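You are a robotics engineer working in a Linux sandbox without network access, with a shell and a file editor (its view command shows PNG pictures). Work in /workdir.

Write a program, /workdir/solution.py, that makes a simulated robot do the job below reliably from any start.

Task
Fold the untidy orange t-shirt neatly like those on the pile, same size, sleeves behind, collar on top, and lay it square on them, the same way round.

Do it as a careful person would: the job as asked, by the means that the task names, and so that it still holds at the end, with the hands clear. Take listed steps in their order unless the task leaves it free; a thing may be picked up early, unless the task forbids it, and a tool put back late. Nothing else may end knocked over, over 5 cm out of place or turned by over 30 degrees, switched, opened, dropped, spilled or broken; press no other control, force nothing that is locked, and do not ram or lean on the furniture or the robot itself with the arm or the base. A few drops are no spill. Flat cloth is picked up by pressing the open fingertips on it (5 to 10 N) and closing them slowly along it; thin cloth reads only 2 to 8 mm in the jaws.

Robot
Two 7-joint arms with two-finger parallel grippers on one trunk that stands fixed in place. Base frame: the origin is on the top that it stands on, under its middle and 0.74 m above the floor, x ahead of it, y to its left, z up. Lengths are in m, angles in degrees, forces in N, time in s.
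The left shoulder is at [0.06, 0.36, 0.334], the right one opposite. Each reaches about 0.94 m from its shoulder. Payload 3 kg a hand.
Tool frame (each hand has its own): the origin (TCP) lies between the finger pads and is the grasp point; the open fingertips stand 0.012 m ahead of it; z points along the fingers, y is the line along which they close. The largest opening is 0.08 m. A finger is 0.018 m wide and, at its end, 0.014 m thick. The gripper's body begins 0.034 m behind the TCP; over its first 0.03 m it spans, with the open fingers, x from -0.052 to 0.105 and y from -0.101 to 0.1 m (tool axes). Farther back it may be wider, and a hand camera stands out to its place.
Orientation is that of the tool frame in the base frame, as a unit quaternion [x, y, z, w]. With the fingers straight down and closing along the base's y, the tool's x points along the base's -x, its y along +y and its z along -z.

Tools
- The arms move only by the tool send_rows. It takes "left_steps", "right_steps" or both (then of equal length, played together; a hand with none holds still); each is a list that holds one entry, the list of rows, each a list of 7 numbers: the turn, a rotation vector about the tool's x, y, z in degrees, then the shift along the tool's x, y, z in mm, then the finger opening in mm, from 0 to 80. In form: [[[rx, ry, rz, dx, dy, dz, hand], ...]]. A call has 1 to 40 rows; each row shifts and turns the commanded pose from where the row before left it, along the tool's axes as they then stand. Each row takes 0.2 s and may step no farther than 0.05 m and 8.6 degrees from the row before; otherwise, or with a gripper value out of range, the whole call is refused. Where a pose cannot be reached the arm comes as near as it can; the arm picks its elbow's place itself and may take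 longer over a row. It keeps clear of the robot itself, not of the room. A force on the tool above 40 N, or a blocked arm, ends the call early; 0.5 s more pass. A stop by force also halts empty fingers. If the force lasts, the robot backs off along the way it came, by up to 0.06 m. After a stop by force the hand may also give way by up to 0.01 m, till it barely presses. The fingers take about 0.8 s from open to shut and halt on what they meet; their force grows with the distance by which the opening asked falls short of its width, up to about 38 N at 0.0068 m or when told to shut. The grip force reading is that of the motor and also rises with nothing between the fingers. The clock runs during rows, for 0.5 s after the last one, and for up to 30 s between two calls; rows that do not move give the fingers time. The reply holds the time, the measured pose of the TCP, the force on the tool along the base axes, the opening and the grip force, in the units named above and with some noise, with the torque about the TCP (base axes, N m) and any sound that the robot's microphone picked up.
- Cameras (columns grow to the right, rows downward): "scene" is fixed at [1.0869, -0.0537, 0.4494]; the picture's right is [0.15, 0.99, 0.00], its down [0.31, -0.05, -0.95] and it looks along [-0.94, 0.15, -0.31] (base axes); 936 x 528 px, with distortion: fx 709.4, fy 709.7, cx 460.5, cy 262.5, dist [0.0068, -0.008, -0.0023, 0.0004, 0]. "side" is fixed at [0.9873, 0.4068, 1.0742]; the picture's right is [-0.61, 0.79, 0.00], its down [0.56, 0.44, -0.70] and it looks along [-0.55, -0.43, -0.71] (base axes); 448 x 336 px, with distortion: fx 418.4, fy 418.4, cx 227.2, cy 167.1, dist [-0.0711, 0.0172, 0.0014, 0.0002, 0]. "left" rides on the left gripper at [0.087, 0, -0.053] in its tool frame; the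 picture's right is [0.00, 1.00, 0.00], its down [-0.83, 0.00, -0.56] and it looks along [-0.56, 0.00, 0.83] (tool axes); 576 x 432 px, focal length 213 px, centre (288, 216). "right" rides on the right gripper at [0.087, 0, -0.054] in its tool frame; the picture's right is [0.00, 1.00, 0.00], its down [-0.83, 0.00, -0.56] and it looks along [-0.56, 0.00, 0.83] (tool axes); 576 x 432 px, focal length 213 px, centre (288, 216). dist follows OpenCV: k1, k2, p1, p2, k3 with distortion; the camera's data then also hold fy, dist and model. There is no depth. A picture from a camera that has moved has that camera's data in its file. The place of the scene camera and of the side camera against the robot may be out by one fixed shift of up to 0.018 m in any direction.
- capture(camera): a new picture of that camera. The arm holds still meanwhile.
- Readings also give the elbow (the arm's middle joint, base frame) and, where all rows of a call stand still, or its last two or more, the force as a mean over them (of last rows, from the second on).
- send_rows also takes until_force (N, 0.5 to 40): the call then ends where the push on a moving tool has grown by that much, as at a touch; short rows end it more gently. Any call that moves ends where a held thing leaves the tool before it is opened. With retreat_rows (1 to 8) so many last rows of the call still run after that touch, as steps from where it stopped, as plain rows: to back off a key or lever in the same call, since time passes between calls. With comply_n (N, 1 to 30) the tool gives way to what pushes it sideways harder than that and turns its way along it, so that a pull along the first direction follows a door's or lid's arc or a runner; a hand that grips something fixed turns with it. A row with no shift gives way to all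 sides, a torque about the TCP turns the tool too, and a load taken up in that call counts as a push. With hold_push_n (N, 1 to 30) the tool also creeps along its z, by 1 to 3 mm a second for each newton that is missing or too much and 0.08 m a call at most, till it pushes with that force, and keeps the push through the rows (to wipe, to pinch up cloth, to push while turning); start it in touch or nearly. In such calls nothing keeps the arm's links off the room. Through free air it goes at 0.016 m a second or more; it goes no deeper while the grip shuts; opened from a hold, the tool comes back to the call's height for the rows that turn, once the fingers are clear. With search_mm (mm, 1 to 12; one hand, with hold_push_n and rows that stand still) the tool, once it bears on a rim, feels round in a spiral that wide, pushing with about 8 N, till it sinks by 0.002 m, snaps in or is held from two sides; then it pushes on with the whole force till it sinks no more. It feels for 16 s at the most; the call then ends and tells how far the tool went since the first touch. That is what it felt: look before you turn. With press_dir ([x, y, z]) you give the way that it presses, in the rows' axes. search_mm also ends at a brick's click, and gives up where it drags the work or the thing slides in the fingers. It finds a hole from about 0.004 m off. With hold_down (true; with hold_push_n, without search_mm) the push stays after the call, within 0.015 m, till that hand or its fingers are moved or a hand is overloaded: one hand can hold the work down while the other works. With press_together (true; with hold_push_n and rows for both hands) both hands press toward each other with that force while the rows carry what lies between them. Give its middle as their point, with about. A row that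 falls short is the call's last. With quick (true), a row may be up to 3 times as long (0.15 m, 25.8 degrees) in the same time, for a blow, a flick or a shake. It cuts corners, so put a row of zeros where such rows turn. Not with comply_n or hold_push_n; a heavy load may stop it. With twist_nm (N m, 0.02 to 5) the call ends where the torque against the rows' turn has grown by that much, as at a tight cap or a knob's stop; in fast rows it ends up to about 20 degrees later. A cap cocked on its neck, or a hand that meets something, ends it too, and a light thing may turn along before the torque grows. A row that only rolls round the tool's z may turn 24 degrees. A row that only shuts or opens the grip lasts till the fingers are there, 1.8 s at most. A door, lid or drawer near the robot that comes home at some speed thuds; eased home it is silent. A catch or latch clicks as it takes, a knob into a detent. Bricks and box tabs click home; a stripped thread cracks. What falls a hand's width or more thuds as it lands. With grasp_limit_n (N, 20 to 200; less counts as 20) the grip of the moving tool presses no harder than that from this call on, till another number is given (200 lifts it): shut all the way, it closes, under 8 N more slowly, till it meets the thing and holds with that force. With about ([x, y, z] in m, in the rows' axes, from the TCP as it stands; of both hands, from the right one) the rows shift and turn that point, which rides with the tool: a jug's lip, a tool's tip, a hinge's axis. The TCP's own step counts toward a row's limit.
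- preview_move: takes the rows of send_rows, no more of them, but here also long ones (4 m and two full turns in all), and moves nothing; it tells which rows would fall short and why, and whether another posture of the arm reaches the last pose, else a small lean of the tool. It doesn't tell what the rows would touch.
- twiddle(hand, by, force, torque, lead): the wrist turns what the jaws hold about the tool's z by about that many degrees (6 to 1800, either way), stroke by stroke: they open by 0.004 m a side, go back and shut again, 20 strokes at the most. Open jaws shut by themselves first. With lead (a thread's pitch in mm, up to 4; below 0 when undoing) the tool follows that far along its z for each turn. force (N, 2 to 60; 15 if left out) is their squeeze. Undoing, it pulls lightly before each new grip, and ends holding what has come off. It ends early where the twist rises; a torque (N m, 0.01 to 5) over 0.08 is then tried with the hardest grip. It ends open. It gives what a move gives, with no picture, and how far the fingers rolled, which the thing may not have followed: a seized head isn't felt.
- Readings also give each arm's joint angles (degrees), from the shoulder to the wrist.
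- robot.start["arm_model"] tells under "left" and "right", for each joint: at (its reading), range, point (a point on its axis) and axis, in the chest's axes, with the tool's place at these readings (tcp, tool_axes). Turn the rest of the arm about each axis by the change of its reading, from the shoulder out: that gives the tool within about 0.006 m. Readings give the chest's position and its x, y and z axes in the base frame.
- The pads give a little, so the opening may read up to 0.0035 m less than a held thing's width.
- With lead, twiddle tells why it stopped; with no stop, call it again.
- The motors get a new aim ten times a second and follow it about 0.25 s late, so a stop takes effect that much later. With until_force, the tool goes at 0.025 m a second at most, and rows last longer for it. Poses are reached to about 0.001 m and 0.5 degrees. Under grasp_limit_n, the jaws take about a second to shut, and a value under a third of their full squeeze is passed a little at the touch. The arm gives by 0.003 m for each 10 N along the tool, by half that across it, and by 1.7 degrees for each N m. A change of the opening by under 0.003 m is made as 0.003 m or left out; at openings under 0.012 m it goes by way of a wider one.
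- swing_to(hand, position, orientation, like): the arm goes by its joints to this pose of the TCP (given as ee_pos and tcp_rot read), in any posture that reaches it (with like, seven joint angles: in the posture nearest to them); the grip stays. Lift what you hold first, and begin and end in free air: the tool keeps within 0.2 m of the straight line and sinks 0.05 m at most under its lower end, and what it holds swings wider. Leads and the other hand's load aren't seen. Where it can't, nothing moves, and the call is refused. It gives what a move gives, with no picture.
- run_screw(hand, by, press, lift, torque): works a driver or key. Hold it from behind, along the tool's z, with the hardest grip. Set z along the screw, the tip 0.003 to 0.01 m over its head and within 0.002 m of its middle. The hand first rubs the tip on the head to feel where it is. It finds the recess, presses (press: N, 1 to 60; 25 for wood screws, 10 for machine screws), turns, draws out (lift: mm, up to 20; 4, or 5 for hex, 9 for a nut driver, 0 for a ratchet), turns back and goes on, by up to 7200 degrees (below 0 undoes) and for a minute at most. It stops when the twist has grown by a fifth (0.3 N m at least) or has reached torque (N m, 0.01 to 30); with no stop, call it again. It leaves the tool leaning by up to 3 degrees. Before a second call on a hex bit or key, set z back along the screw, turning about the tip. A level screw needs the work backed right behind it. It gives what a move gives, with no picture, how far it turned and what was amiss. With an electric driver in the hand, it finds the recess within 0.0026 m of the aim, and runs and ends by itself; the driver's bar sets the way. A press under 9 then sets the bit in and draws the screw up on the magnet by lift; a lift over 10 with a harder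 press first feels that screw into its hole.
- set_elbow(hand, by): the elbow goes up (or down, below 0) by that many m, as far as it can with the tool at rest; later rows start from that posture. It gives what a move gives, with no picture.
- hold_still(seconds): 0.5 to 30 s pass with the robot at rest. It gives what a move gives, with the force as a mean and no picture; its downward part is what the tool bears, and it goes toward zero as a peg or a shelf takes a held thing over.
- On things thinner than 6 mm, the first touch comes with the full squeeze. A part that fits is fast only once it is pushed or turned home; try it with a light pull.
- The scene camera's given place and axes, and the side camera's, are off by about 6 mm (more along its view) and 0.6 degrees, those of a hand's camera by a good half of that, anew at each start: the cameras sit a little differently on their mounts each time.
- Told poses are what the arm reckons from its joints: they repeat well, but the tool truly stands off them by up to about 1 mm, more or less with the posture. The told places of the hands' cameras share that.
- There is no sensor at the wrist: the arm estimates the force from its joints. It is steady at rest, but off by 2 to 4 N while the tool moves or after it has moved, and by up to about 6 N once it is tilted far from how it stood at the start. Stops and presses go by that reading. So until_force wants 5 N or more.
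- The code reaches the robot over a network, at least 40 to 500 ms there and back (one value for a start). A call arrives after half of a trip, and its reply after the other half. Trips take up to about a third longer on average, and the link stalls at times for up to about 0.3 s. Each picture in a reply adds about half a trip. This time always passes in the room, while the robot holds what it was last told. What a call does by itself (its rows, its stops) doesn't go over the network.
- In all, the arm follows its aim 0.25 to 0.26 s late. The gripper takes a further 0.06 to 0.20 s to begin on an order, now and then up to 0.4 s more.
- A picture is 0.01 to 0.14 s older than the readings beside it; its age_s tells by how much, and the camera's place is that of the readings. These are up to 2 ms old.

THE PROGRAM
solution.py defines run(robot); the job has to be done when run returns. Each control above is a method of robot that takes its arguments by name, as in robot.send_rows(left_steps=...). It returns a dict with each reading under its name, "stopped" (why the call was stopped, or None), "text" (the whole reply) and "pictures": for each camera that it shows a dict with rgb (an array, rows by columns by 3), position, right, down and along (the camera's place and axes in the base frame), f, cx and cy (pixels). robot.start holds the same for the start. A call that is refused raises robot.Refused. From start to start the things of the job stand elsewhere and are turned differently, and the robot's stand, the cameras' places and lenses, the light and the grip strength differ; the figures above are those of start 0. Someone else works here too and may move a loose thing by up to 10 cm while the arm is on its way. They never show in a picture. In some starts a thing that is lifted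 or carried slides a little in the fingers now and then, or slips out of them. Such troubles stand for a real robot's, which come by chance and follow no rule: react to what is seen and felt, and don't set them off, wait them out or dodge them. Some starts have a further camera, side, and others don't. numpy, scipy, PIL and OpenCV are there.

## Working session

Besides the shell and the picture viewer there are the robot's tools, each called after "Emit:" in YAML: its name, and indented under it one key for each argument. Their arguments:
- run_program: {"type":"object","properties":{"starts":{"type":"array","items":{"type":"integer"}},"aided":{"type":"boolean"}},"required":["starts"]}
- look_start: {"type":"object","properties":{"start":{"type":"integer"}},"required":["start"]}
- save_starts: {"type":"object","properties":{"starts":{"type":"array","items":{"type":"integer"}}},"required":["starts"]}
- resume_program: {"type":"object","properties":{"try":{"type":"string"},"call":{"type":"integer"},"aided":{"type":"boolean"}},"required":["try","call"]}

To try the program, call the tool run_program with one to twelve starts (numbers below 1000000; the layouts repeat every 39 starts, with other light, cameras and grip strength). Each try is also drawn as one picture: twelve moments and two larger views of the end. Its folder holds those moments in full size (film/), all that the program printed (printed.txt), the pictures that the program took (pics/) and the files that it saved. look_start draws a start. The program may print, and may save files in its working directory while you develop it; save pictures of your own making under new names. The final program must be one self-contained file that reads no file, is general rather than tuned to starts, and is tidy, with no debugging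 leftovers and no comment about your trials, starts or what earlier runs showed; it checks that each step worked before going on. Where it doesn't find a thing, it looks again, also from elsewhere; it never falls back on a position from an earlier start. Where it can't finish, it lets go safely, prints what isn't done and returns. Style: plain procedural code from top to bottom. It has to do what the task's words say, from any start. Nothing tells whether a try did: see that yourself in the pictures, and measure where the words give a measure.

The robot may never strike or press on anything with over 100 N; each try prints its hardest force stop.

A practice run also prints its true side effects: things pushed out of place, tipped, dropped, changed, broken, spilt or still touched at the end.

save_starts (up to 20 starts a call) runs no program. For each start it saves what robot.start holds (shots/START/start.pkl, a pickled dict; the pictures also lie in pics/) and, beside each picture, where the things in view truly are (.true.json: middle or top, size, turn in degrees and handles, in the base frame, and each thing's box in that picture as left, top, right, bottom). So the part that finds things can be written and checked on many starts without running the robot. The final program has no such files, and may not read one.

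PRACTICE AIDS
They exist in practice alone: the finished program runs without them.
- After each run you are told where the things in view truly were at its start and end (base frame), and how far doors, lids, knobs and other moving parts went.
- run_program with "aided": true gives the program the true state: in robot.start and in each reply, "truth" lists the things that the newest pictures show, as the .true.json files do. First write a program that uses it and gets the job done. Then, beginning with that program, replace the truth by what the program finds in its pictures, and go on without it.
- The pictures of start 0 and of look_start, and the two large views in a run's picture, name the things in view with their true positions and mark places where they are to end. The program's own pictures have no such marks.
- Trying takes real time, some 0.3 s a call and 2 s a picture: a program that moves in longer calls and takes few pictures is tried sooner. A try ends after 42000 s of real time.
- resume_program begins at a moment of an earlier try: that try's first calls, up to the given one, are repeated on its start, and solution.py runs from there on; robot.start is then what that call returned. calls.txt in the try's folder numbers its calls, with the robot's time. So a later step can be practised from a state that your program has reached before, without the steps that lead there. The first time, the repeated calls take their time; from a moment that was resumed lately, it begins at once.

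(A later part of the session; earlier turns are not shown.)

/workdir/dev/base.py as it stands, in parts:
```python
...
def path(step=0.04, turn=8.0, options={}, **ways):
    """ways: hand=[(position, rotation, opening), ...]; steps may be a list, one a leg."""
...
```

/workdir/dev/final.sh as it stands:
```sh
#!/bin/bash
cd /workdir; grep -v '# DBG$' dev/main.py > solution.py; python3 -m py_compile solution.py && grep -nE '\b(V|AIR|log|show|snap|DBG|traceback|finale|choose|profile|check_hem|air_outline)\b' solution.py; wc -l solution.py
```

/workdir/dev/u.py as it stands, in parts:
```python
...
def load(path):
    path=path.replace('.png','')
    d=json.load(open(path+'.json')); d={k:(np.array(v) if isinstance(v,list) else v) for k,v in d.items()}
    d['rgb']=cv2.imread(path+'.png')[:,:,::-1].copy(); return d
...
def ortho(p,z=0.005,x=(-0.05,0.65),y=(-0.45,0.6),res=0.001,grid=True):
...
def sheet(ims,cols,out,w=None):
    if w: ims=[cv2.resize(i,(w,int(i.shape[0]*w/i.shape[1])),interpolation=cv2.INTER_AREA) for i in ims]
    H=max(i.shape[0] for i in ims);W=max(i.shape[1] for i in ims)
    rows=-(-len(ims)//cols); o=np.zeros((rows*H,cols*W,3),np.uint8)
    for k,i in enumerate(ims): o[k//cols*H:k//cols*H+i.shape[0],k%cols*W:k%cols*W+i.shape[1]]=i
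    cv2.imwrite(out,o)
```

```bash
cd /workdir; cat runs/053_start411/printed.txt | cut -c1-200 | head -32; ls runs/053_start411; cat dev/ends.py dev/meas.py dev/save.sh
```

```text
Too little cloth in the fingers; pinching again.
TROUBLE the shirt stands out by 1.8 cm and its print is 2.8 cm off
strip [0.0808, 0.0133] -0.5 w 0.1652 l 0.4277 out 0.003 [[-82, 82], [-82, 84], [-83, 84], [-83, 82], [-82, 81], [-79, 83], [-78, 82], [-76, 82]]
# ready t=185.4 real=15 
    l [0.2817, 0.1514, 0.1799] e [0.0, 0.0, 0.0] F [-0.4, -0.8, -0.7] w 0.0799 0.0 [45, -28, -2, 172, -1, 35, -46]
# ready t=187.9 real=22 
    r [0.2794, -0.1284, 0.1802] e [0.0, 0.0, 0.0] F [0.0, -0.7, 1.4] w 0.0799 0.1 [45, -24, 2, 170, 1, 35, -44]
preview right hand would fall short: row 7, 8, 9 (row 7: the arm would meet the robot's body; short by 0.011 m and 0.0 degrees; no clear posture reaches the last pose from here; it does with the tool 
preview right hand would fall short: row 9 (row 9: the arm would meet the robot's body; short by 0.005 m and 0.0 degrees; no clear posture reaches the last pose from here; it does with the tool turned
overlap 0.8594
# down t=194.1 real=73 
    l [0.0902, 0.0853, 0.0175] e [0.7, -0.9, 3.5] F [-2.8, 3.1, 20.9] w 0.0357 0.0 [89, 16, -11, 172, -23, -8, 0]
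    r [0.0881, -0.0592, 0.016] e [-0.1, 0.6, 2.0] F [-0.3, -2.4, 7.9] w 0.0357 0.1 [86, 17, -8, 168, -24, -6, 4]
# shut t=196.3 real=119 
    l [0.1073, 0.0857, 0.0188] e [-0.2, -0.4, 1.2] F [-1.3, -1.1, 4.8] w 0.0 31.8 [83, 15, -10, 172, -25, -6, -2]
    r [0.1051, -0.0586, 0.016] e [-1.1, 1.3, 2.0] F [-2.0, 1.0, 7.1] w 0.0037 41.2 [82, 17, -8, 168, -26, -6, 1]
PINCH FAILED
strip [0.083, 0.01] 0.0 w 0.166 l 0.423 out 0.004 [[-81, 86], [-84, 86], [-84, 85], [-84, 83], [-82, 83], [-79, 83], [-77, 83], [-77, 83]]
# ready t=209.2 real=205 
    l [0.2829, 0.1498, 0.1795] e [0.0, 0.0, 0.0] F [0.0, -0.8, 0.3] w 0.0799 0.1 [45, -27, -2, 172, -2, 35, -46]
# ready t=211.6 real=210 
    r [0.2827, -0.129, 0.1808] e [0.0, 0.0, 0.0] F [0.6, -0.4, 0.2] w 0.0799 0.1 [45, -24, 1, 170, 0, 34, -44]
overlap 0.8981
# down t=217.2 real=246 
    l [0.0984, 0.0815, 0.0165] e [0.4, 0.5, 2.5] F [-0.7, 0.7, 7.0] w 0.0479 0.0 [88, 16, -10, 172, -19, -8, 1]
    r [0.0983, -0.0608, 0.0161] e [0.3, 0.2, 2.1] F [-2.6, -0.9, 7.5] w 0.0476 0.0 [84, 17, -7, 168, -20, -6, 2]
# shut t=220.1 real=301 
    l [0.1224, 0.0812, 0.0171] e [0.4, 0.2, 3.1] F [-2.4, -1.6, 8.8] w 0.0048 41.2 [82, 16, -11, 171, -22, -8, -2]
    r [0.1218, -0.0598, 0.0163] e [-0.2, 1.2, 2.3] F [-3.4, -0.4, 5.2] w 0.0078 4.3 [78, 17, -6, 168, -22, -5, -1]
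# over t=222.8 real=377 
    l [0.1667, 0.0816, 0.1144] e [0.4, 0.6, -0.2] F [0.6, -1.1, -1.6] w 0.0048 40.7 [42, -13, 32, 171, 25, 25, -46]
    r [0.1666, -0.0606, 0.1146] e [0.3, 0.4, 0.0] F [-1.7, 0.0, 0.7] w 0.0041 39.1 [39, -11, 36, 169, 25, 23, -45]
calls.txt
film
film.png
log.txt
pics
printed.txt
s01__left.json
s01__left.png
s02_halve_left.json
s02_halve_left.png
s03_shut_left.json
s03_shut_left.png
s04_shut_right.json
s04_shut_right.png
s05_halve_left.json
s05_halve_left.png
s06_halve_left.json
s06_halve_left.png
s07_shut_left.json
s07_shut_left.png
s08_shut_right.json
s08_shut_right.png
s09_pile_left.json
s09_pile_left.png
s10_packet_left.json
s10_packet_left.png
s11_last_left.json
s11_last_left.png
s12_above_scene.json
s12_above_scene.png
s13_laid_scene.json
s13_laid_scene.png
s14_done_left.json
s14_done_left.png
s15_done_left.json
s15_done_left.png
s16_done_scene.json
s16_done_scene.png
s17_inner_left.json
s17_inner_left.png
solution.py
import sys,glob,cv2,numpy as np
sys.path.insert(0,'dev'); from u import *
run=sys.argv[1]; ims=[]
for d in sorted(glob.glob(f'runs/{run}_start*')):
    fs=sorted(glob.glob(d+'/pics/*_left.png'))
    if not fs: continue
    p=load(fs[-1]); c=p['position']
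    x,y=c[0]-0.03,c[1]
    im=ortho(p,0.078,(x-0.16,x+0.16),(y-0.16,y+0.16),0.001,False)
    cv2.putText(im,d.split('start')[1],(5,18),0,0.6,(0,255,255),2); ims.append(im)
sheet(ims,4,'v/a.png')
ims=[]
for d in sorted(glob.glob(f'runs/{run}_start*')):
    f=cv2.imread(d+'/film.png'); im=f[600:1000,:640].copy()
    cv2.putText(im,d.split('start')[1],(5,18),0,0.6,(0,255,255),2); ims.append(im)
sheet(ims,3,'v/b.png')
# end state of unaided tries, from the program's last picture (mm, in the pile's frame)
import sys,glob,numpy as np,cv2
sys.path.insert(0,'/workdir/dev'); from replay import *
for d in sorted(sum((glob.glob(a+'/*') for a in sys.argv[1:]),[])):
    try:
        g,P=surveyed(d,'/workdir/keep/sol_042.py'); st=g['state']; pile=st['pile']
        o,m=g['pile_in'](P[-1],pile['top']+0.016); s,t=g['local'](pile['frame'],o)
        fr,w=g['oblong'](g['hull'](o),pile['frame'][1],0.17)
        # how far anything stands beyond the shirt's own median side lines
        s2,t2=g['local'](fr,o)
        print(d[-7:],'over: fold %3d collar %3d +y %3d -y %3d | size %3d x %3d (pile %3d x %3d) turn %4.1f out %2d print aside %3d'%(
          -1000*s.min(),1000*(s.max()-pile['length']),1000*(-t.min()-pile['width']/2),1000*(t.max()-pile['width']/2),1000*np.ptp(t),1000*np.ptp(s),1000*pile['width'],1000*pile['length'],
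          (g['heading'](fr[1])-g['heading'](pile['frame'][1])+180)%360-180, 1000*(np.abs(t2).max()-w/2), 1000*g['local']((pile['mark'],pile['frame'][1]),m)[1]))
    except Exception as e: print(d,'-',type(e).__name__)
#!/bin/bash
cd /workdir; for d in runs/$1_start*; do s=${d##*start}; mkdir -p keep/$1/$s; cp $d/film.png $d/calls.txt $d/printed.txt keep/$1/$s/; cp $d/pics/*left.* keep/$1/$s/; done; cp solution.py keep/sol_$1.py
```

View /workdir/runs/053_start411/film.png

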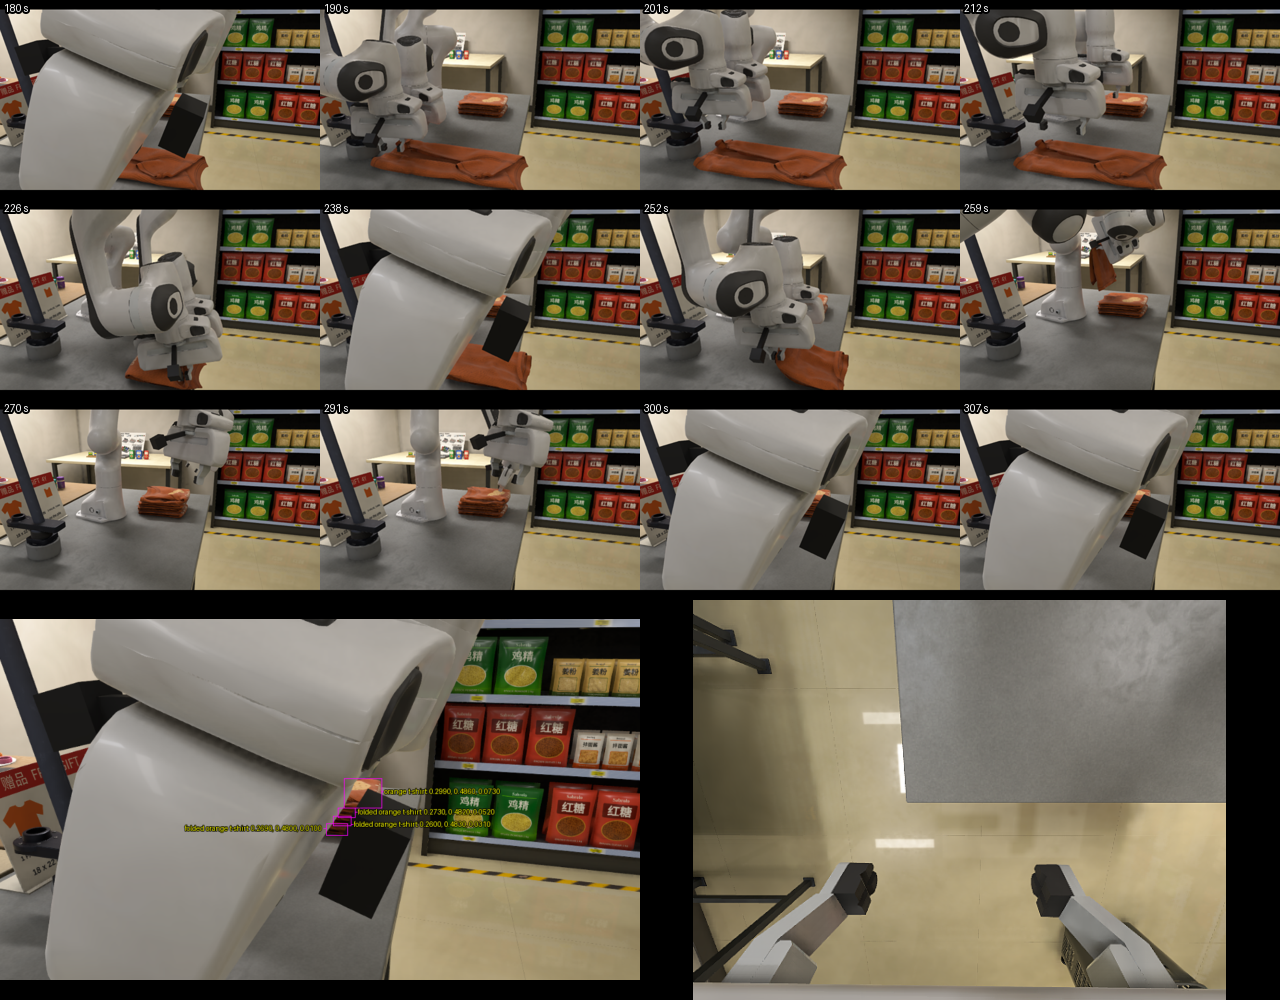

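```bash
cd /workdir; python3 - <<'E'
import sys; sys.path.insert(0,'dev'); from u import *
d='runs/053_start411/'
ims=[ortho(load(d+'s10_packet_left.png'),0.014,(0.26,0.58),(-0.15,0.17),0.0007,True),
     ortho(load(d+'s09_pile_left.png'),0.056,(0.12,0.44),(0.32,0.64),0.0007,True),
     ortho(load(d+'s15_done_left.png'),0.075,(0.12,0.44),(0.32,0.64),0.0007,True),
     cv2.imread(d+'s17_inner_left.png')]
sheet(ims,4,'v/a.png')
E
python3 dev/meas.py keep/050 keep/049
```

```text
049/274 over: fold   5 collar  10 +y   3 -y   0 | size 182 x 231 (pile 179 x 215) turn -0.8 out  3 print aside  -2
049/281 over: fold   4 collar  13 +y   1 -y   1 | size 181 x 233 (pile 178 x 214) turn  4.2 out  4 print aside  -4
049/287 over: fold  12 collar   7 +y  -4 -y   4 | size 177 x 233 (pile 177 x 213) turn  2.5 out  4 print aside  -3
049/289 over: fold  12 collar   4 +y   7 -y   3 | size 185 x 227 (pile 175 x 210) turn  4.5 out  8 print aside -10
049/291 over: fold   5 collar   8 +y   5 -y   7 | size 192 x 229 (pile 179 x 215) turn -1.5 out 10 print aside  -3
049/295 over: fold   6 collar  15 +y   3 -y  14 | size 196 x 236 (pile 178 x 214) turn  8.5 out 12 print aside  -4
049/303 over: fold   5 collar   6 +y   1 -y   3 | size 182 x 226 (pile 177 x 214) turn  2.2 out  2 print aside   1
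049/306 over: fold   1 collar   8 +y   7 -y  12 | size 197 x 224 (pile 176 x 214) turn  4.8 out 10 print aside  -8
049/310 over: fold   7 collar  10 +y   1 -y   6 | size 185 x 232 (pile 177 x 214) turn  4.5 out  6 print aside  -1
049/328 over: fold  15 collar   4 +y  -1 -y   6 | size 183 x 236 (pile 179 x 216) turn  2.8 out  3 print aside  -4
049/333 over: fold  11 collar   4 +y  12 -y   4 | size 193 x 230 (pile 177 x 214) turn  0.8 out  6 print aside  -9
049/372 over: fold   9 collar   6 +y   8 -y   0 | size 186 x 231 (pile 177 x 214) turn -1.5 out  4 print aside  -7
050/392 over: fold   6 collar   8 +y   0 -y   4 | size 182 x 230 (pile 178 x 215) turn -1.0 out  5 print aside   0
050/397 over: fold   5 collar  12 +y   8 -y   4 | size 190 x 233 (pile 177 x 215) turn -2.0 out  4 print aside   0
050/401 over: fold   7 collar  11 +y   1 -y   3 | size 183 x 232 (pile 177 x 213) turn  1.5 out  2 print aside  -1
050/403 over: fold   6 collar   4 +y   2 -y  -3 | size 175 x 225 (pile 176 x 213) turn -1.0 out  1 print aside  -4
050/406 over: fold  11 collar   2 +y   2 -y   8 | size 188 x 227 (pile 177 x 213) turn  3.5 out  8 print aside -10
050/408 over: fold   4 collar  10 +y   6 -y   3 | size 189 x 230 (pile 179 x 215) turn -1.2 out  7 print aside  -3
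keep/050/411 - TypeError
050/415 over: fold   5 collar  10 +y   1 -y   0 | size 180 x 232 (pile 179 x 216) turn -1.5 out  3 print aside  -6
050/418 over: fold   4 collar   7 +y   6 -y   0 | size 185 x 227 (pile 179 x 216) turn  0.0 out  3 print aside  -1
050/421 over: fold  11 collar   1 +y  -5 -y   6 | size 178 x 227 (pile 177 x 214) turn  0.5 out  1 print aside   0
050/424 over: fold   9 collar  10 +y   3 -y   9 | size 192 x 235 (pile 178 x 215) turn -0.2 out  8 print aside  -5
050/428 over: fold   4 collar   6 +y   1 -y   2 | size 182 x 227 (pile 178 x 215) turn  1.8 out  2 print aside  -3
```

View /workdir/v/a.png

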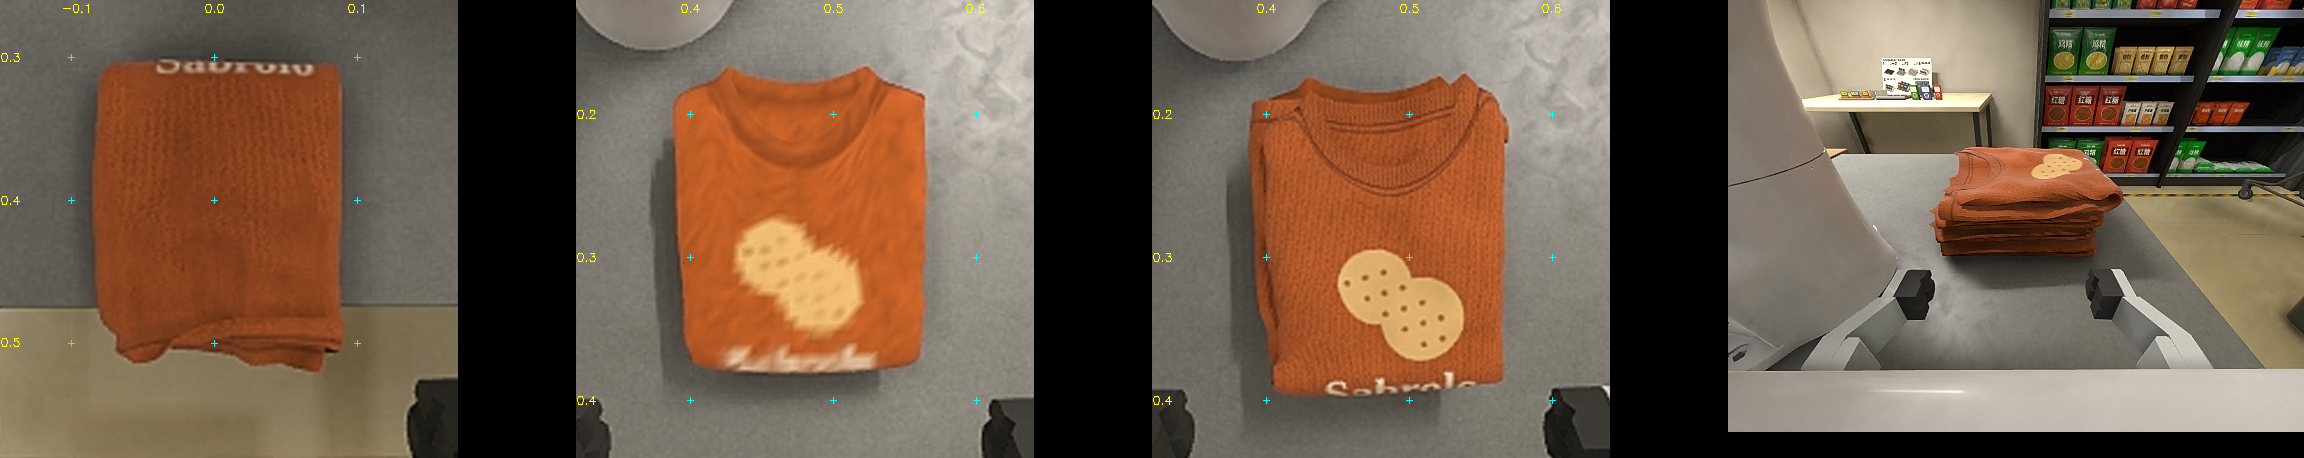

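```bash
cd /workdir; dev/final.sh; cp dev/main.py keep/main_054.py; cp solution.py keep/sol_054.py; diff keep/sol_050.py solution.py
```

```text
723 solution.py
335a336,342
> def back_off(inward):
>     """Gives up a pinch: frees the cloth, rises clear of it and leaves toward the side that the hands came from."""
>     go(step=0.015, **{h: [(p + [0, 0, 0.006], None, None), (None, None, 28), (p + [0, 0, 0.025], None, None),
>                           (p + [*inward, 0.06], None, None), (p + [*inward, 0.13], None, None)]
>                       for h, (p, _, _) in state["aim"].items()})
> 
> 
370c377
<     let_go(inward)
---
>     back_off(inward)
374c381
< def carry(*legs):
---
> def carry(*legs, inward=(0, 0)):
392c399
<         let_go()
---
>         back_off(inward)
478c485,487
<     lifted = {h: (p + [*(0.02 * leftward(hem[1])), 0.045], r, 0) for h, (p, r, _) in state["aim"].items()}
---
>     shift = 0.02 * leftward(hem[1])
>     shifts = {"right": shift, "left": (shift[0], min(0, shift[1]))}   # the left hand keeps off its arm's base
>     lifted = {h: (p + [*shifts[h], 0.045], r, 0) for h, (p, r, _) in state["aim"].items()}
600c609
<         inset, opening, half = 0.008 + 0.003 * attempt, 36 + 6 * attempt, max(GRIP, width / 2 - 0.02)
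---
>         inset, opening, half = 0.008 + 0.007 * attempt, 36 + 12 * attempt, max(GRIP, width / 2 - 0.02)
615c624
<         if carry(arc[:4], arc[4:]):
---
>         if carry(arc[:4], arc[4:], inward=0.06 * along):
```

Emit:
run_program:
  starts: [429,432,434,438,441,445,448,450,453,456,464,489]

```text
start 429: the program ran to its end; ended at 221 s after 103 calls; force stops 0; side effects: none; picture: runs/054_start429/film.png
truly, at the start (base frame, m): orange t-shirt middle [0.304, -0.005, 0.006], its own corners (two of the hem, then the upper outer ends) [[0.279, -0.062, 0.013], [0.243, 0.258, 0.013], [0.282, -0.024, 0.017], [0.384, -0.023, 0.021]], the middle of its top edge [0.242, -0.182, 0.002], 60% lying open; folded orange t-shirt middle [0.323, 0.432, 0.052], turned 90.0 degrees; folded orange t-shirt middle [0.31, 0.433, 0.031], turned 91.0 degrees; folded orange t-shirt middle [0.319, 0.43, 0.01], turned 89.0 degrees
truly, at the end (base frame, m): orange t-shirt middle [0.327, 0.435, 0.073], its own corners (two of the hem, then the upper outer ends) [[0.222, 0.37, 0.067], [0.228, 0.483, 0.071], [0.279, 0.391, 0.071], [0.298, 0.499, 0.076]], the middle of its top edge [0.216, 0.423, 0.064], 28% lying open; folded orange t-shirt middle [0.323, 0.432, 0.052], turned 90.0 degrees; folded orange t-shirt middle [0.31, 0.433, 0.031], turned 91.0 degrees; folded orange t-shirt middle [0.319, 0.43, 0.01], turned 89.0 degrees
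The shirt lies folded on the pile.

start 432: the program ran to its end; ended at 202 s after 103 calls; force stops 0; side effects: none; picture: runs/054_start432/film.png
truly, at the start (base frame, m): orange t-shirt middle [0.251, -0.003, 0.006], its own corners (two of the hem, then the upper outer ends) [[0.229, -0.061, 0.013], [0.176, 0.256, 0.013], [0.23, -0.023, 0.017], [0.333, -0.016, 0.021]], the middle of its top edge [0.199, -0.183, 0.002], 60% lying open; folded orange t-shirt middle [0.323, 0.432, 0.052], turned 90.0 degrees; folded orange t-shirt middle [0.31, 0.433, 0.031], turned 91.0 degrees; folded orange t-shirt middle [0.319, 0.43, 0.01], turned 89.0 degrees
truly, at the end (base frame, m): orange t-shirt middle [0.337, 0.432, 0.073], its own corners (two of the hem, then the upper outer ends) [[0.231, 0.387, 0.071], [0.225, 0.48, 0.073], [0.311, 0.377, 0.072], [0.312, 0.495, 0.076]], the middle of its top edge [0.226, 0.425, 0.07], 26% lying open; folded orange t-shirt middle [0.323, 0.432, 0.052], turned 90.0 degrees; folded orange t-shirt middle [0.31, 0.433, 0.031], turned 91.0 degrees; folded orange t-shirt middle [0.319, 0.43, 0.01], turned 89.0 degrees
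The shirt lies folded on the pile.

start 434: the program ran to its end; ended at 197 s after 104 calls; force stops 0; side effects: none; picture: runs/054_start434/film.png
truly, at the start (base frame, m): orange t-shirt middle [0.233, -0.03, 0.006], its own corners (two of the hem, then the upper outer ends) [[0.212, -0.088, 0.013], [0.155, 0.228, 0.013], [0.213, -0.05, 0.017], [0.315, -0.042, 0.021]], the middle of its top edge [0.183, -0.211, 0.002], 60% lying open; folded orange t-shirt middle [0.323, 0.382, 0.052], turned 90.0 degrees; folded orange t-shirt middle [0.31, 0.383, 0.031], turned 91.0 degrees; folded orange t-shirt middle [0.319, 0.38, 0.01], turned 89.0 degrees
truly, at the end (base frame, m): orange t-shirt middle [0.33, 0.384, 0.073], its own corners (two of the hem, then the upper outer ends) [[0.232, 0.352, 0.074], [0.232, 0.406, 0.07], [0.29, 0.333, 0.071], [0.291, 0.443, 0.077]], the middle of its top edge [0.213, 0.391, 0.064], 27% lying open; folded orange t-shirt middle [0.323, 0.382, 0.052], turned 90.0 degrees; folded orange t-shirt middle [0.31, 0.383, 0.031], turned 91.0 degrees; folded orange t-shirt middle [0.319, 0.38, 0.01], turned 89.0 degrees
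The shirt lies folded on the pile.

start 438: the program ran to its end; ended at 255 s after 103 calls; force stops 0; side effects: none; picture: runs/054_start438/film.png
truly, at the start (base frame, m): orange t-shirt middle [0.247, -0.031, 0.006], its own corners (two of the hem, then the upper outer ends) [[0.241, -0.093, 0.013], [0.103, 0.198, 0.013], [0.232, -0.055, 0.017], [0.328, -0.021, 0.021]], the middle of its top edge [0.245, -0.218, 0.002], 60% lying open; folded orange t-shirt middle [0.323, 0.432, 0.052], turned 90.0 degrees; folded orange t-shirt middle [0.31, 0.433, 0.031], turned 91.0 degrees; folded orange t-shirt middle [0.319, 0.43, 0.01], turned 89.0 degrees
truly, at the end (base frame, m): orange t-shirt middle [0.334, 0.427, 0.074], its own corners (two of the hem, then the upper outer ends) [[0.237, 0.385, 0.07], [0.231, 0.444, 0.068], [0.301, 0.367, 0.071], [0.299, 0.488, 0.08]], the middle of its top edge [0.224, 0.417, 0.066], 26% lying open; folded orange t-shirt middle [0.323, 0.432, 0.052], turned 90.0 degrees; folded orange t-shirt middle [0.31, 0.433, 0.031], turned 91.0 degrees; folded orange t-shirt middle [0.319, 0.43, 0.01], turned 89.0 degrees
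The shirt lies folded on the pile.

start 441: the program ran to its end; ended at 192 s after 103 calls; force stops 0; side effects: none; picture: runs/054_start441/film.png
truly, at the start (base frame, m): orange t-shirt middle [0.293, -0.032, 0.006], its own corners (two of the hem, then the upper outer ends) [[0.268, -0.089, 0.013], [0.231, 0.231, 0.013], [0.271, -0.051, 0.017], [0.374, -0.049, 0.021]], the middle of its top edge [0.232, -0.209, 0.002], 61% lying open; folded orange t-shirt middle [0.323, 0.432, 0.052], turned 90.0 degrees; folded orange t-shirt middle [0.31, 0.433, 0.031], turned 91.0 degrees; folded orange t-shirt middle [0.319, 0.43, 0.01], turned 89.0 degrees
truly, at the end (base frame, m): orange t-shirt middle [0.327, 0.435, 0.074], its own corners (two of the hem, then the upper outer ends) [[0.225, 0.381, 0.068], [0.222, 0.472, 0.071], [0.287, 0.382, 0.071], [0.299, 0.499, 0.077]], the middle of its top edge [0.216, 0.44, 0.068], 27% lying open; folded orange t-shirt middle [0.323, 0.432, 0.052], turned 90.0 degrees; folded orange t-shirt middle [0.31, 0.433, 0.031], turned 91.0 degrees; folded orange t-shirt middle [0.319, 0.43, 0.01], turned 89.0 degrees
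The shirt lies folded on the pile.

start 445: the program ran to its end; ended at 190 s after 103 calls; force stops 0; side effects: none; picture: runs/054_start445/film.png
truly, at the start (base frame, m): orange t-shirt middle [0.239, 0.05, 0.006], its own corners (two of the hem, then the upper outer ends) [[0.203, -0.001, 0.013], [0.232, 0.32, 0.013], [0.214, 0.036, 0.017], [0.315, 0.017, 0.021]], the middle of its top edge [0.144, -0.111, 0.002], 60% lying open; folded orange t-shirt middle [0.273, 0.482, 0.052], turned 90.0 degrees; folded orange t-shirt middle [0.26, 0.483, 0.031], turned 91.0 degrees; folded orange t-shirt middle [0.269, 0.48, 0.01], turned 89.0 degrees
truly, at the end (base frame, m): orange t-shirt middle [0.293, 0.483, 0.073], its own corners (two of the hem, then the upper outer ends) [[0.194, 0.449, 0.071], [0.181, 0.528, 0.067], [0.258, 0.425, 0.071], [0.264, 0.536, 0.076]], the middle of its top edge [0.179, 0.481, 0.067], 27% lying open; folded orange t-shirt middle [0.273, 0.482, 0.052], turned 90.0 degrees; folded orange t-shirt middle [0.26, 0.483, 0.031], turned 91.0 degrees; folded orange t-shirt middle [0.269, 0.48, 0.01], turned 89.0 degrees
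The shirt lies folded on the pile.

start 448: the program ran to its end; ended at 206 s after 103 calls; force stops 0; side effects: none; picture: runs/054_start448/film.png
truly, at the start (base frame, m): orange t-shirt middle [0.266, 0.005, 0.006], its own corners (two of the hem, then the upper outer ends) [[0.224, -0.041, 0.013], [0.291, 0.274, 0.013], [0.239, -0.006, 0.017], [0.337, -0.037, 0.021]], the middle of its top edge [0.152, -0.144, 0.002], 60% lying open; folded orange t-shirt middle [0.323, 0.432, 0.052], turned 90.0 degrees; folded orange t-shirt middle [0.31, 0.433, 0.031], turned 91.0 degrees; folded orange t-shirt middle [0.319, 0.43, 0.01], turned 89.0 degrees
truly, at the end (base frame, m): orange t-shirt middle [0.328, 0.435, 0.073], its own corners (two of the hem, then the upper outer ends) [[0.227, 0.372, 0.068], [0.227, 0.467, 0.072], [0.285, 0.378, 0.071], [0.3, 0.503, 0.08]], the middle of its top edge [0.212, 0.437, 0.064], 27% lying open; folded orange t-shirt middle [0.323, 0.432, 0.052], turned 90.0 degrees; folded orange t-shirt middle [0.31, 0.433, 0.031], turned 91.0 degrees; folded orange t-shirt middle [0.319, 0.43, 0.01], turned 89.0 degrees
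The shirt lies folded on the pile.

start 450: the program ran to its end; ended at 207 s after 105 calls; force stops 0; side effects: none; picture: runs/054_start450/film.png
truly, at the start (base frame, m): orange t-shirt middle [0.225, 0.024, 0.006], its own corners (two of the hem, then the upper outer ends) [[0.222, -0.038, 0.013], [0.073, 0.247, 0.013], [0.211, -0.001, 0.017], [0.306, 0.037, 0.021]], the middle of its top edge [0.231, -0.163, 0.002], 60% lying open; folded orange t-shirt middle [0.273, 0.482, 0.052], turned 90.0 degrees; folded orange t-shirt middle [0.26, 0.483, 0.031], turned 91.0 degrees; folded orange t-shirt middle [0.269, 0.48, 0.01], turned 89.0 degrees
truly, at the end (base frame, m): orange t-shirt middle [0.287, 0.488, 0.074], its own corners (two of the hem, then the upper outer ends) [[0.182, 0.433, 0.071], [0.19, 0.562, 0.064], [0.256, 0.438, 0.078], [0.24, 0.531, 0.086]], the middle of its top edge [0.172, 0.492, 0.064], 28% lying open; folded orange t-shirt middle [0.273, 0.482, 0.052], turned 90.0 degrees; folded orange t-shirt middle [0.26, 0.483, 0.031], turned 91.0 degrees; folded orange t-shirt middle [0.269, 0.48, 0.01], turned 89.0 degrees
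The shirt lies folded on the pile.

start 453: the program ran to its end; ended at 199 s after 104 calls; force stops 0; side effects: none; picture: runs/054_start453/film.png
truly, at the start (base frame, m): orange t-shirt middle [0.284, -0.006, 0.006], its own corners (two of the hem, then the upper outer ends) [[0.271, -0.067, 0.013], [0.166, 0.237, 0.013], [0.266, -0.029, 0.017], [0.366, -0.006, 0.021]], the middle of its top edge [0.262, -0.192, 0.002], 60% lying open; folded orange t-shirt middle [0.323, 0.432, 0.052], turned 90.0 degrees; folded orange t-shirt middle [0.31, 0.433, 0.031], turned 91.0 degrees; folded orange t-shirt middle [0.319, 0.43, 0.01], turned 89.0 degrees
truly, at the end (base frame, m): orange t-shirt middle [0.338, 0.436, 0.073], its own corners (two of the hem, then the upper outer ends) [[0.225, 0.386, 0.07], [0.231, 0.459, 0.074], [0.298, 0.394, 0.071], [0.33, 0.51, 0.076]], the middle of its top edge [0.229, 0.432, 0.079], 27% lying open; folded orange t-shirt middle [0.323, 0.432, 0.052], turned 90.0 degrees; folded orange t-shirt middle [0.31, 0.433, 0.031], turned 91.0 degrees; folded orange t-shirt middle [0.319, 0.43, 0.01], turned 89.0 degrees
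The shirt lies folded on the pile.

start 456: the program ran to its end; ended at 210 s after 103 calls; force stops 0; side effects: none; picture: runs/054_start456/film.png
truly, at the start (base frame, m): orange t-shirt middle [0.266, 0.005, 0.006], its own corners (two of the hem, then the upper outer ends) [[0.252, -0.055, 0.013], [0.157, 0.252, 0.013], [0.248, -0.017, 0.017], [0.349, 0.003, 0.021]], the middle of its top edge [0.238, -0.18, 0.002], 60% lying open; folded orange t-shirt middle [0.323, 0.432, 0.052], turned 90.0 degrees; folded orange t-shirt middle [0.31, 0.433, 0.031], turned 91.0 degrees; folded orange t-shirt middle [0.319, 0.43, 0.01], turned 89.0 degrees
truly, at the end (base frame, m): orange t-shirt middle [0.334, 0.432, 0.074], its own corners (two of the hem, then the upper outer ends) [[0.231, 0.386, 0.08], [0.218, 0.475, 0.068], [0.318, 0.372, 0.071], [0.313, 0.481, 0.076]], the middle of its top edge [0.222, 0.428, 0.07], 26% lying open; folded orange t-shirt middle [0.323, 0.432, 0.052], turned 90.0 degrees; folded orange t-shirt middle [0.31, 0.433, 0.031], turned 91.0 degrees; folded orange t-shirt middle [0.319, 0.43, 0.01], turned 89.0 degrees
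The shirt lies folded on the pile.

start 464: the program ran to its end; ended at 192 s after 105 calls; force stops 0; side effects: none; picture: runs/054_start464/film.png
truly, at the start (base frame, m): orange t-shirt middle [0.22, -0.003, 0.006], its own corners (two of the hem, then the upper outer ends) [[0.205, -0.063, 0.013], [0.115, 0.246, 0.013], [0.201, -0.024, 0.017], [0.302, -0.006, 0.021]], the middle of its top edge [0.189, -0.187, 0.002], 61% lying open; folded orange t-shirt middle [0.323, 0.432, 0.052], turned 90.0 degrees; folded orange t-shirt middle [0.31, 0.433, 0.031], turned 91.0 degrees; folded orange t-shirt middle [0.319, 0.43, 0.01], turned 89.0 degrees
truly, at the end (base frame, m): orange t-shirt middle [0.33, 0.437, 0.074], its own corners (two of the hem, then the upper outer ends) [[0.234, 0.367, 0.065], [0.234, 0.466, 0.068], [0.29, 0.395, 0.068], [0.301, 0.498, 0.076]], the middle of its top edge [0.22, 0.446, 0.064], 28% lying open; folded orange t-shirt middle [0.323, 0.432, 0.052], turned 90.0 degrees; folded orange t-shirt middle [0.31, 0.433, 0.031], turned 91.0 degrees
Not done: make it square with the pile (the shirt measures 20.4 by 22.7 cm, unlike the others).

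start 489: the program ran to its end; ended at 230 s after 109 calls; force stops 0; side effects: none; picture: runs/054_start489/film.png
truly, at the start (base frame, m): orange t-shirt middle [0.225, 0.024, 0.006], its own corners (two of the hem, then the upper outer ends) [[0.222, -0.038, 0.013], [0.073, 0.247, 0.013], [0.211, -0.001, 0.017], [0.306, 0.037, 0.021]], the middle of its top edge [0.231, -0.163, 0.002], 60% lying open; folded orange t-shirt middle [0.273, 0.482, 0.052], turned 90.0 degrees; folded orange t-shirt middle [0.26, 0.483, 0.031], turned 91.0 degrees; folded orange t-shirt middle [0.269, 0.48, 0.01], turned 89.0 degrees
truly, at the end (base frame, m): orange t-shirt middle [0.279, 0.484, 0.074], its own corners (two of the hem, then the upper outer ends) [[0.191, 0.446, 0.08], [0.178, 0.568, 0.07], [0.238, 0.431, 0.071], [0.234, 0.519, 0.078]], the middle of its top edge [0.166, 0.482, 0.064], 28% lying open; folded orange t-shirt middle [0.273, 0.482, 0.052], turned 90.0 degrees; folded orange t-shirt middle [0.26, 0.483, 0.031], turned 91.0 degrees
Not done: make it square with the pile (the shirt measures 20.7 by 22.6 cm, unlike the others).
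```

```bash
cd /workdir; cmp solution.py keep/sol_054.py && echo same; dev/save.sh 054; python3 dev/meas.py keep/054; python3 dev/wid.py keep/054/*; python3 dev/ends.py 054; cat dev/wid.py
```

```text
same
054/429 over: fold   0 collar  12 +y   9 -y   9 | size 196 x 227 (pile 177 x 214) turn  3.2 out 10 print aside   0
054/432 over: fold   9 collar   7 +y   3 -y   8 | size 188 x 231 (pile 176 x 214) turn  4.8 out 10 print aside   0
054/434 over: fold   7 collar   9 +y   6 -y   2 | size 190 x 233 (pile 180 x 216) turn  1.2 out  5 print aside  -6
054/438 over: fold   9 collar   6 +y  -3 -y  10 | size 185 x 231 (pile 177 x 215) turn  2.0 out  4 print aside  -1
054/441 over: fold   4 collar  14 +y  12 -y  12 | size 202 x 232 (pile 177 x 214) turn  3.0 out 12 print aside  -6
054/445 over: fold  16 collar   1 +y   5 -y   2 | size 188 x 234 (pile 179 x 216) turn -1.2 out  3 print aside  -7
054/448 over: fold   5 collar  11 +y   9 -y  10 | size 198 x 232 (pile 178 x 215) turn  6.0 out 14 print aside  -5
054/450 over: fold  12 collar   5 +y  11 -y   2 | size 193 x 234 (pile 179 x 215) turn -2.2 out  0 print aside  -7
054/453 over: fold  11 collar   0 +y  12 -y   5 | size 195 x 224 (pile 177 x 213) turn -1.2 out  5 print aside  -1
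054/456 over: fold   4 collar  10 +y   7 -y   1 | size 185 x 228 (pile 177 x 213) turn -2.8 out  4 print aside  -7
054/464 over: fold   5 collar   7 +y  22 -y   7 | size 207 x 232 (pile 178 x 219) turn -9.0 out 14 print aside  -7
054/489 over: fold   5 collar   6 +y  22 -y   8 | size 209 x 227 (pile 178 x 215) turn -1.8 out 10 print aside  -1
429 L 0 strip hem  -82  83 mid  -83  84 sh  -82  81 | pk fold  -85  85 far  -81  81 | end fold  -86  82 far  -97  95  W [164 167 163 169 162 167 193]
432 L 3 strip hem  -82  84 mid  -83  83 sh  -83  80 | pk fold  -85  85 far  -82  86 | end fold  -82  80 far  -89  94  W [165 167 163 170 168 162 183]
434 L 5 strip hem  -86  84 mid  -87  87 sh  -85  87 | pk fold  -91  91 far  -86  87 | end fold  -89  87 far  -97  93  W [169 175 172 182 173 176 190]
438 L 9 strip hem  -78  83 mid  -84  83 sh  -81  85 | pk fold  -84  83 far  -83  84 | end fold  -83  83 far  -82  97  W [161 167 166 168 166 167 179]
441 L12 strip hem  -82  83 mid  -82  82 sh  -83  82 | pk fold  -84  84 far  -79  84 | end fold  -85  79 far  -99  98  W [165 164 164 168 163 164 196]
445 L16 strip hem  -89  88 mid  -88  87 sh  -85  87 | pk fold  -89  91 far  -87  82 | end fold  -91  86 far  -95  94  W [177 176 172 180 169 177 189]
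448 L19 strip hem  -82  84 mid  -85  85 sh  -86  84 | pk fold  -88  87 far  -84  82 | end fold  -88  83 far  -98 100  W [166 171 170 174 165 171 197]
450 L21 strip hem  -81  86 mid  -89  91 sh  -89  88 | pk fold  -96  93 far  -84  91 | end fold  -96  91 far -100  86  W [168 180 177 189 174 187 185]
453 L24 strip hem  -85  81 mid  -84  85 sh  -84  83 | pk fold  -87  86 far  -83  87 | end fold  -87  83 far -100  94  W [166 169 167 173 170 170 193]
456 L27 strip hem  -84  85 mid  -86  83 sh  -81  85 | pk fold  -86  86 far  -83  84 | end fold  -85  82 far  -95  89  W [169 169 166 172 167 167 184]
464 L35 strip hem  -79  83 mid  -86  84 sh  -83  82 | pk fold  -89  84 far  -76  85 | end fold  -86  84 far -107  95  W [163 170 164 172 160 170 202]
489 L21 strip hem  -80  86 mid  -86  85 sh  -85  84 | pk fold  -88  87 far  -82  82 | end fold  -86  89 far -109  98  W [166 171 169 174 164 175 207]
mean [-82.5  84.1 -85.3  85.1 -83.8  84.  -87.5  86.8 -82.4  84.4 -87.1  84.
 -97.3  94.3]
sd [2.8 1.9 2.  2.3 2.1 2.4 3.2 3.2 2.8 2.7 3.6 3.4 6.8 3.8]
W [166.6 170.4 167.8 174.3 166.8 171.1 191.6] [3.9 4.2 4.1 6.1 4.1 6.7 7.9]
[-0.13 -0.07 -0.04 -0.08 -0.54  0.08  1.  ]
import sys,glob,cv2,numpy as np,importlib.util
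sys.path.insert(0,'dev'); from u import *
spec=importlib.util.spec_from_file_location('S','keep/sol_045.py'); S=importlib.util.module_from_spec(spec); spec.loader.exec_module(S)
S.state['mount']=np.zeros(6)
def shirt(p,z):
    v=S.plan(p,z); f=S.outlines(S.orange(v),0.025)
    return min(f,key=lambda c:np.linalg.norm(S.centre(c)-[0.3,0]))
def prof(o,fr,bands):
    s,t=S.local(fr,o); r=[]
    for a,b in bands:
        m=(s>a)&(s<b); r+= [t[m].min(),t[m].max()] if m.any() else [np.nan]*2
    return 1000*np.array(r)
rows=[]
for d in sys.argv[1:]:
    fs=sorted(glob.glob(d+'/*_left.png')); A=[(f,load(f)) for f in fs]
    P=[p for f,p in A[5:] if abs(p['position'][2]-0.42)<0.01 and p['position'][1]<0.1 and p['position'][0]>0.38]
    strip=[p for p in P if p['position'][0]<0.41][-1]; pk=P[-1]
    o=shirt(strip,0.006); fr,w=S.oblong(o,[1,0],0.34)
    a=prof(o,fr,[(0.0,0.05),(0.18,0.24),(0.33,0.42)])
    o2=shirt(pk,0.016); fr2,w2=S.oblong(o2,[1,0],0.14)
    b=prof(o2,fr2,[(0.0,0.05),(0.15,0.25)])
    o3,m=S.pile_in(A[-1][1],0.075); o0,m0=S.pile_in(A[1][1] if S.pile_in(A[1][1],0.052) else A[2][1],0.052)
    fp,wp=S.oblong(S.hull(o0),S.centre(o0)-m0,0.17)
    c=prof(o3,fp,[(-0.02,0.05),(0.14,0.25)])
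    r=np.r_[a,b,c]; rows.append(r)
    print(d[-3:],'L%2d'%(int(d[-3:])%39),'strip hem %4.0f %3.0f mid %4.0f %3.0f sh %4.0f %3.0f | pk fold %4.0f %3.0f far %4.0f %3.0f | end fold %4.0f %3.0f far %4.0f %3.0f'%tuple(r),' W',np.round(r[1::2]-r[::2]).astype(int))
R=np.array(rows); print('mean',np.nanmean(R,0).round(1)); print('sd',np.nanstd(R,0).round(1)); W=R[:,1::2]-R[:,::2]; print('W',np.nanmean(W,0).round(1),np.nanstd(W,0).round(1)); print(np.corrcoef(W.T)[-1].round(2))
```

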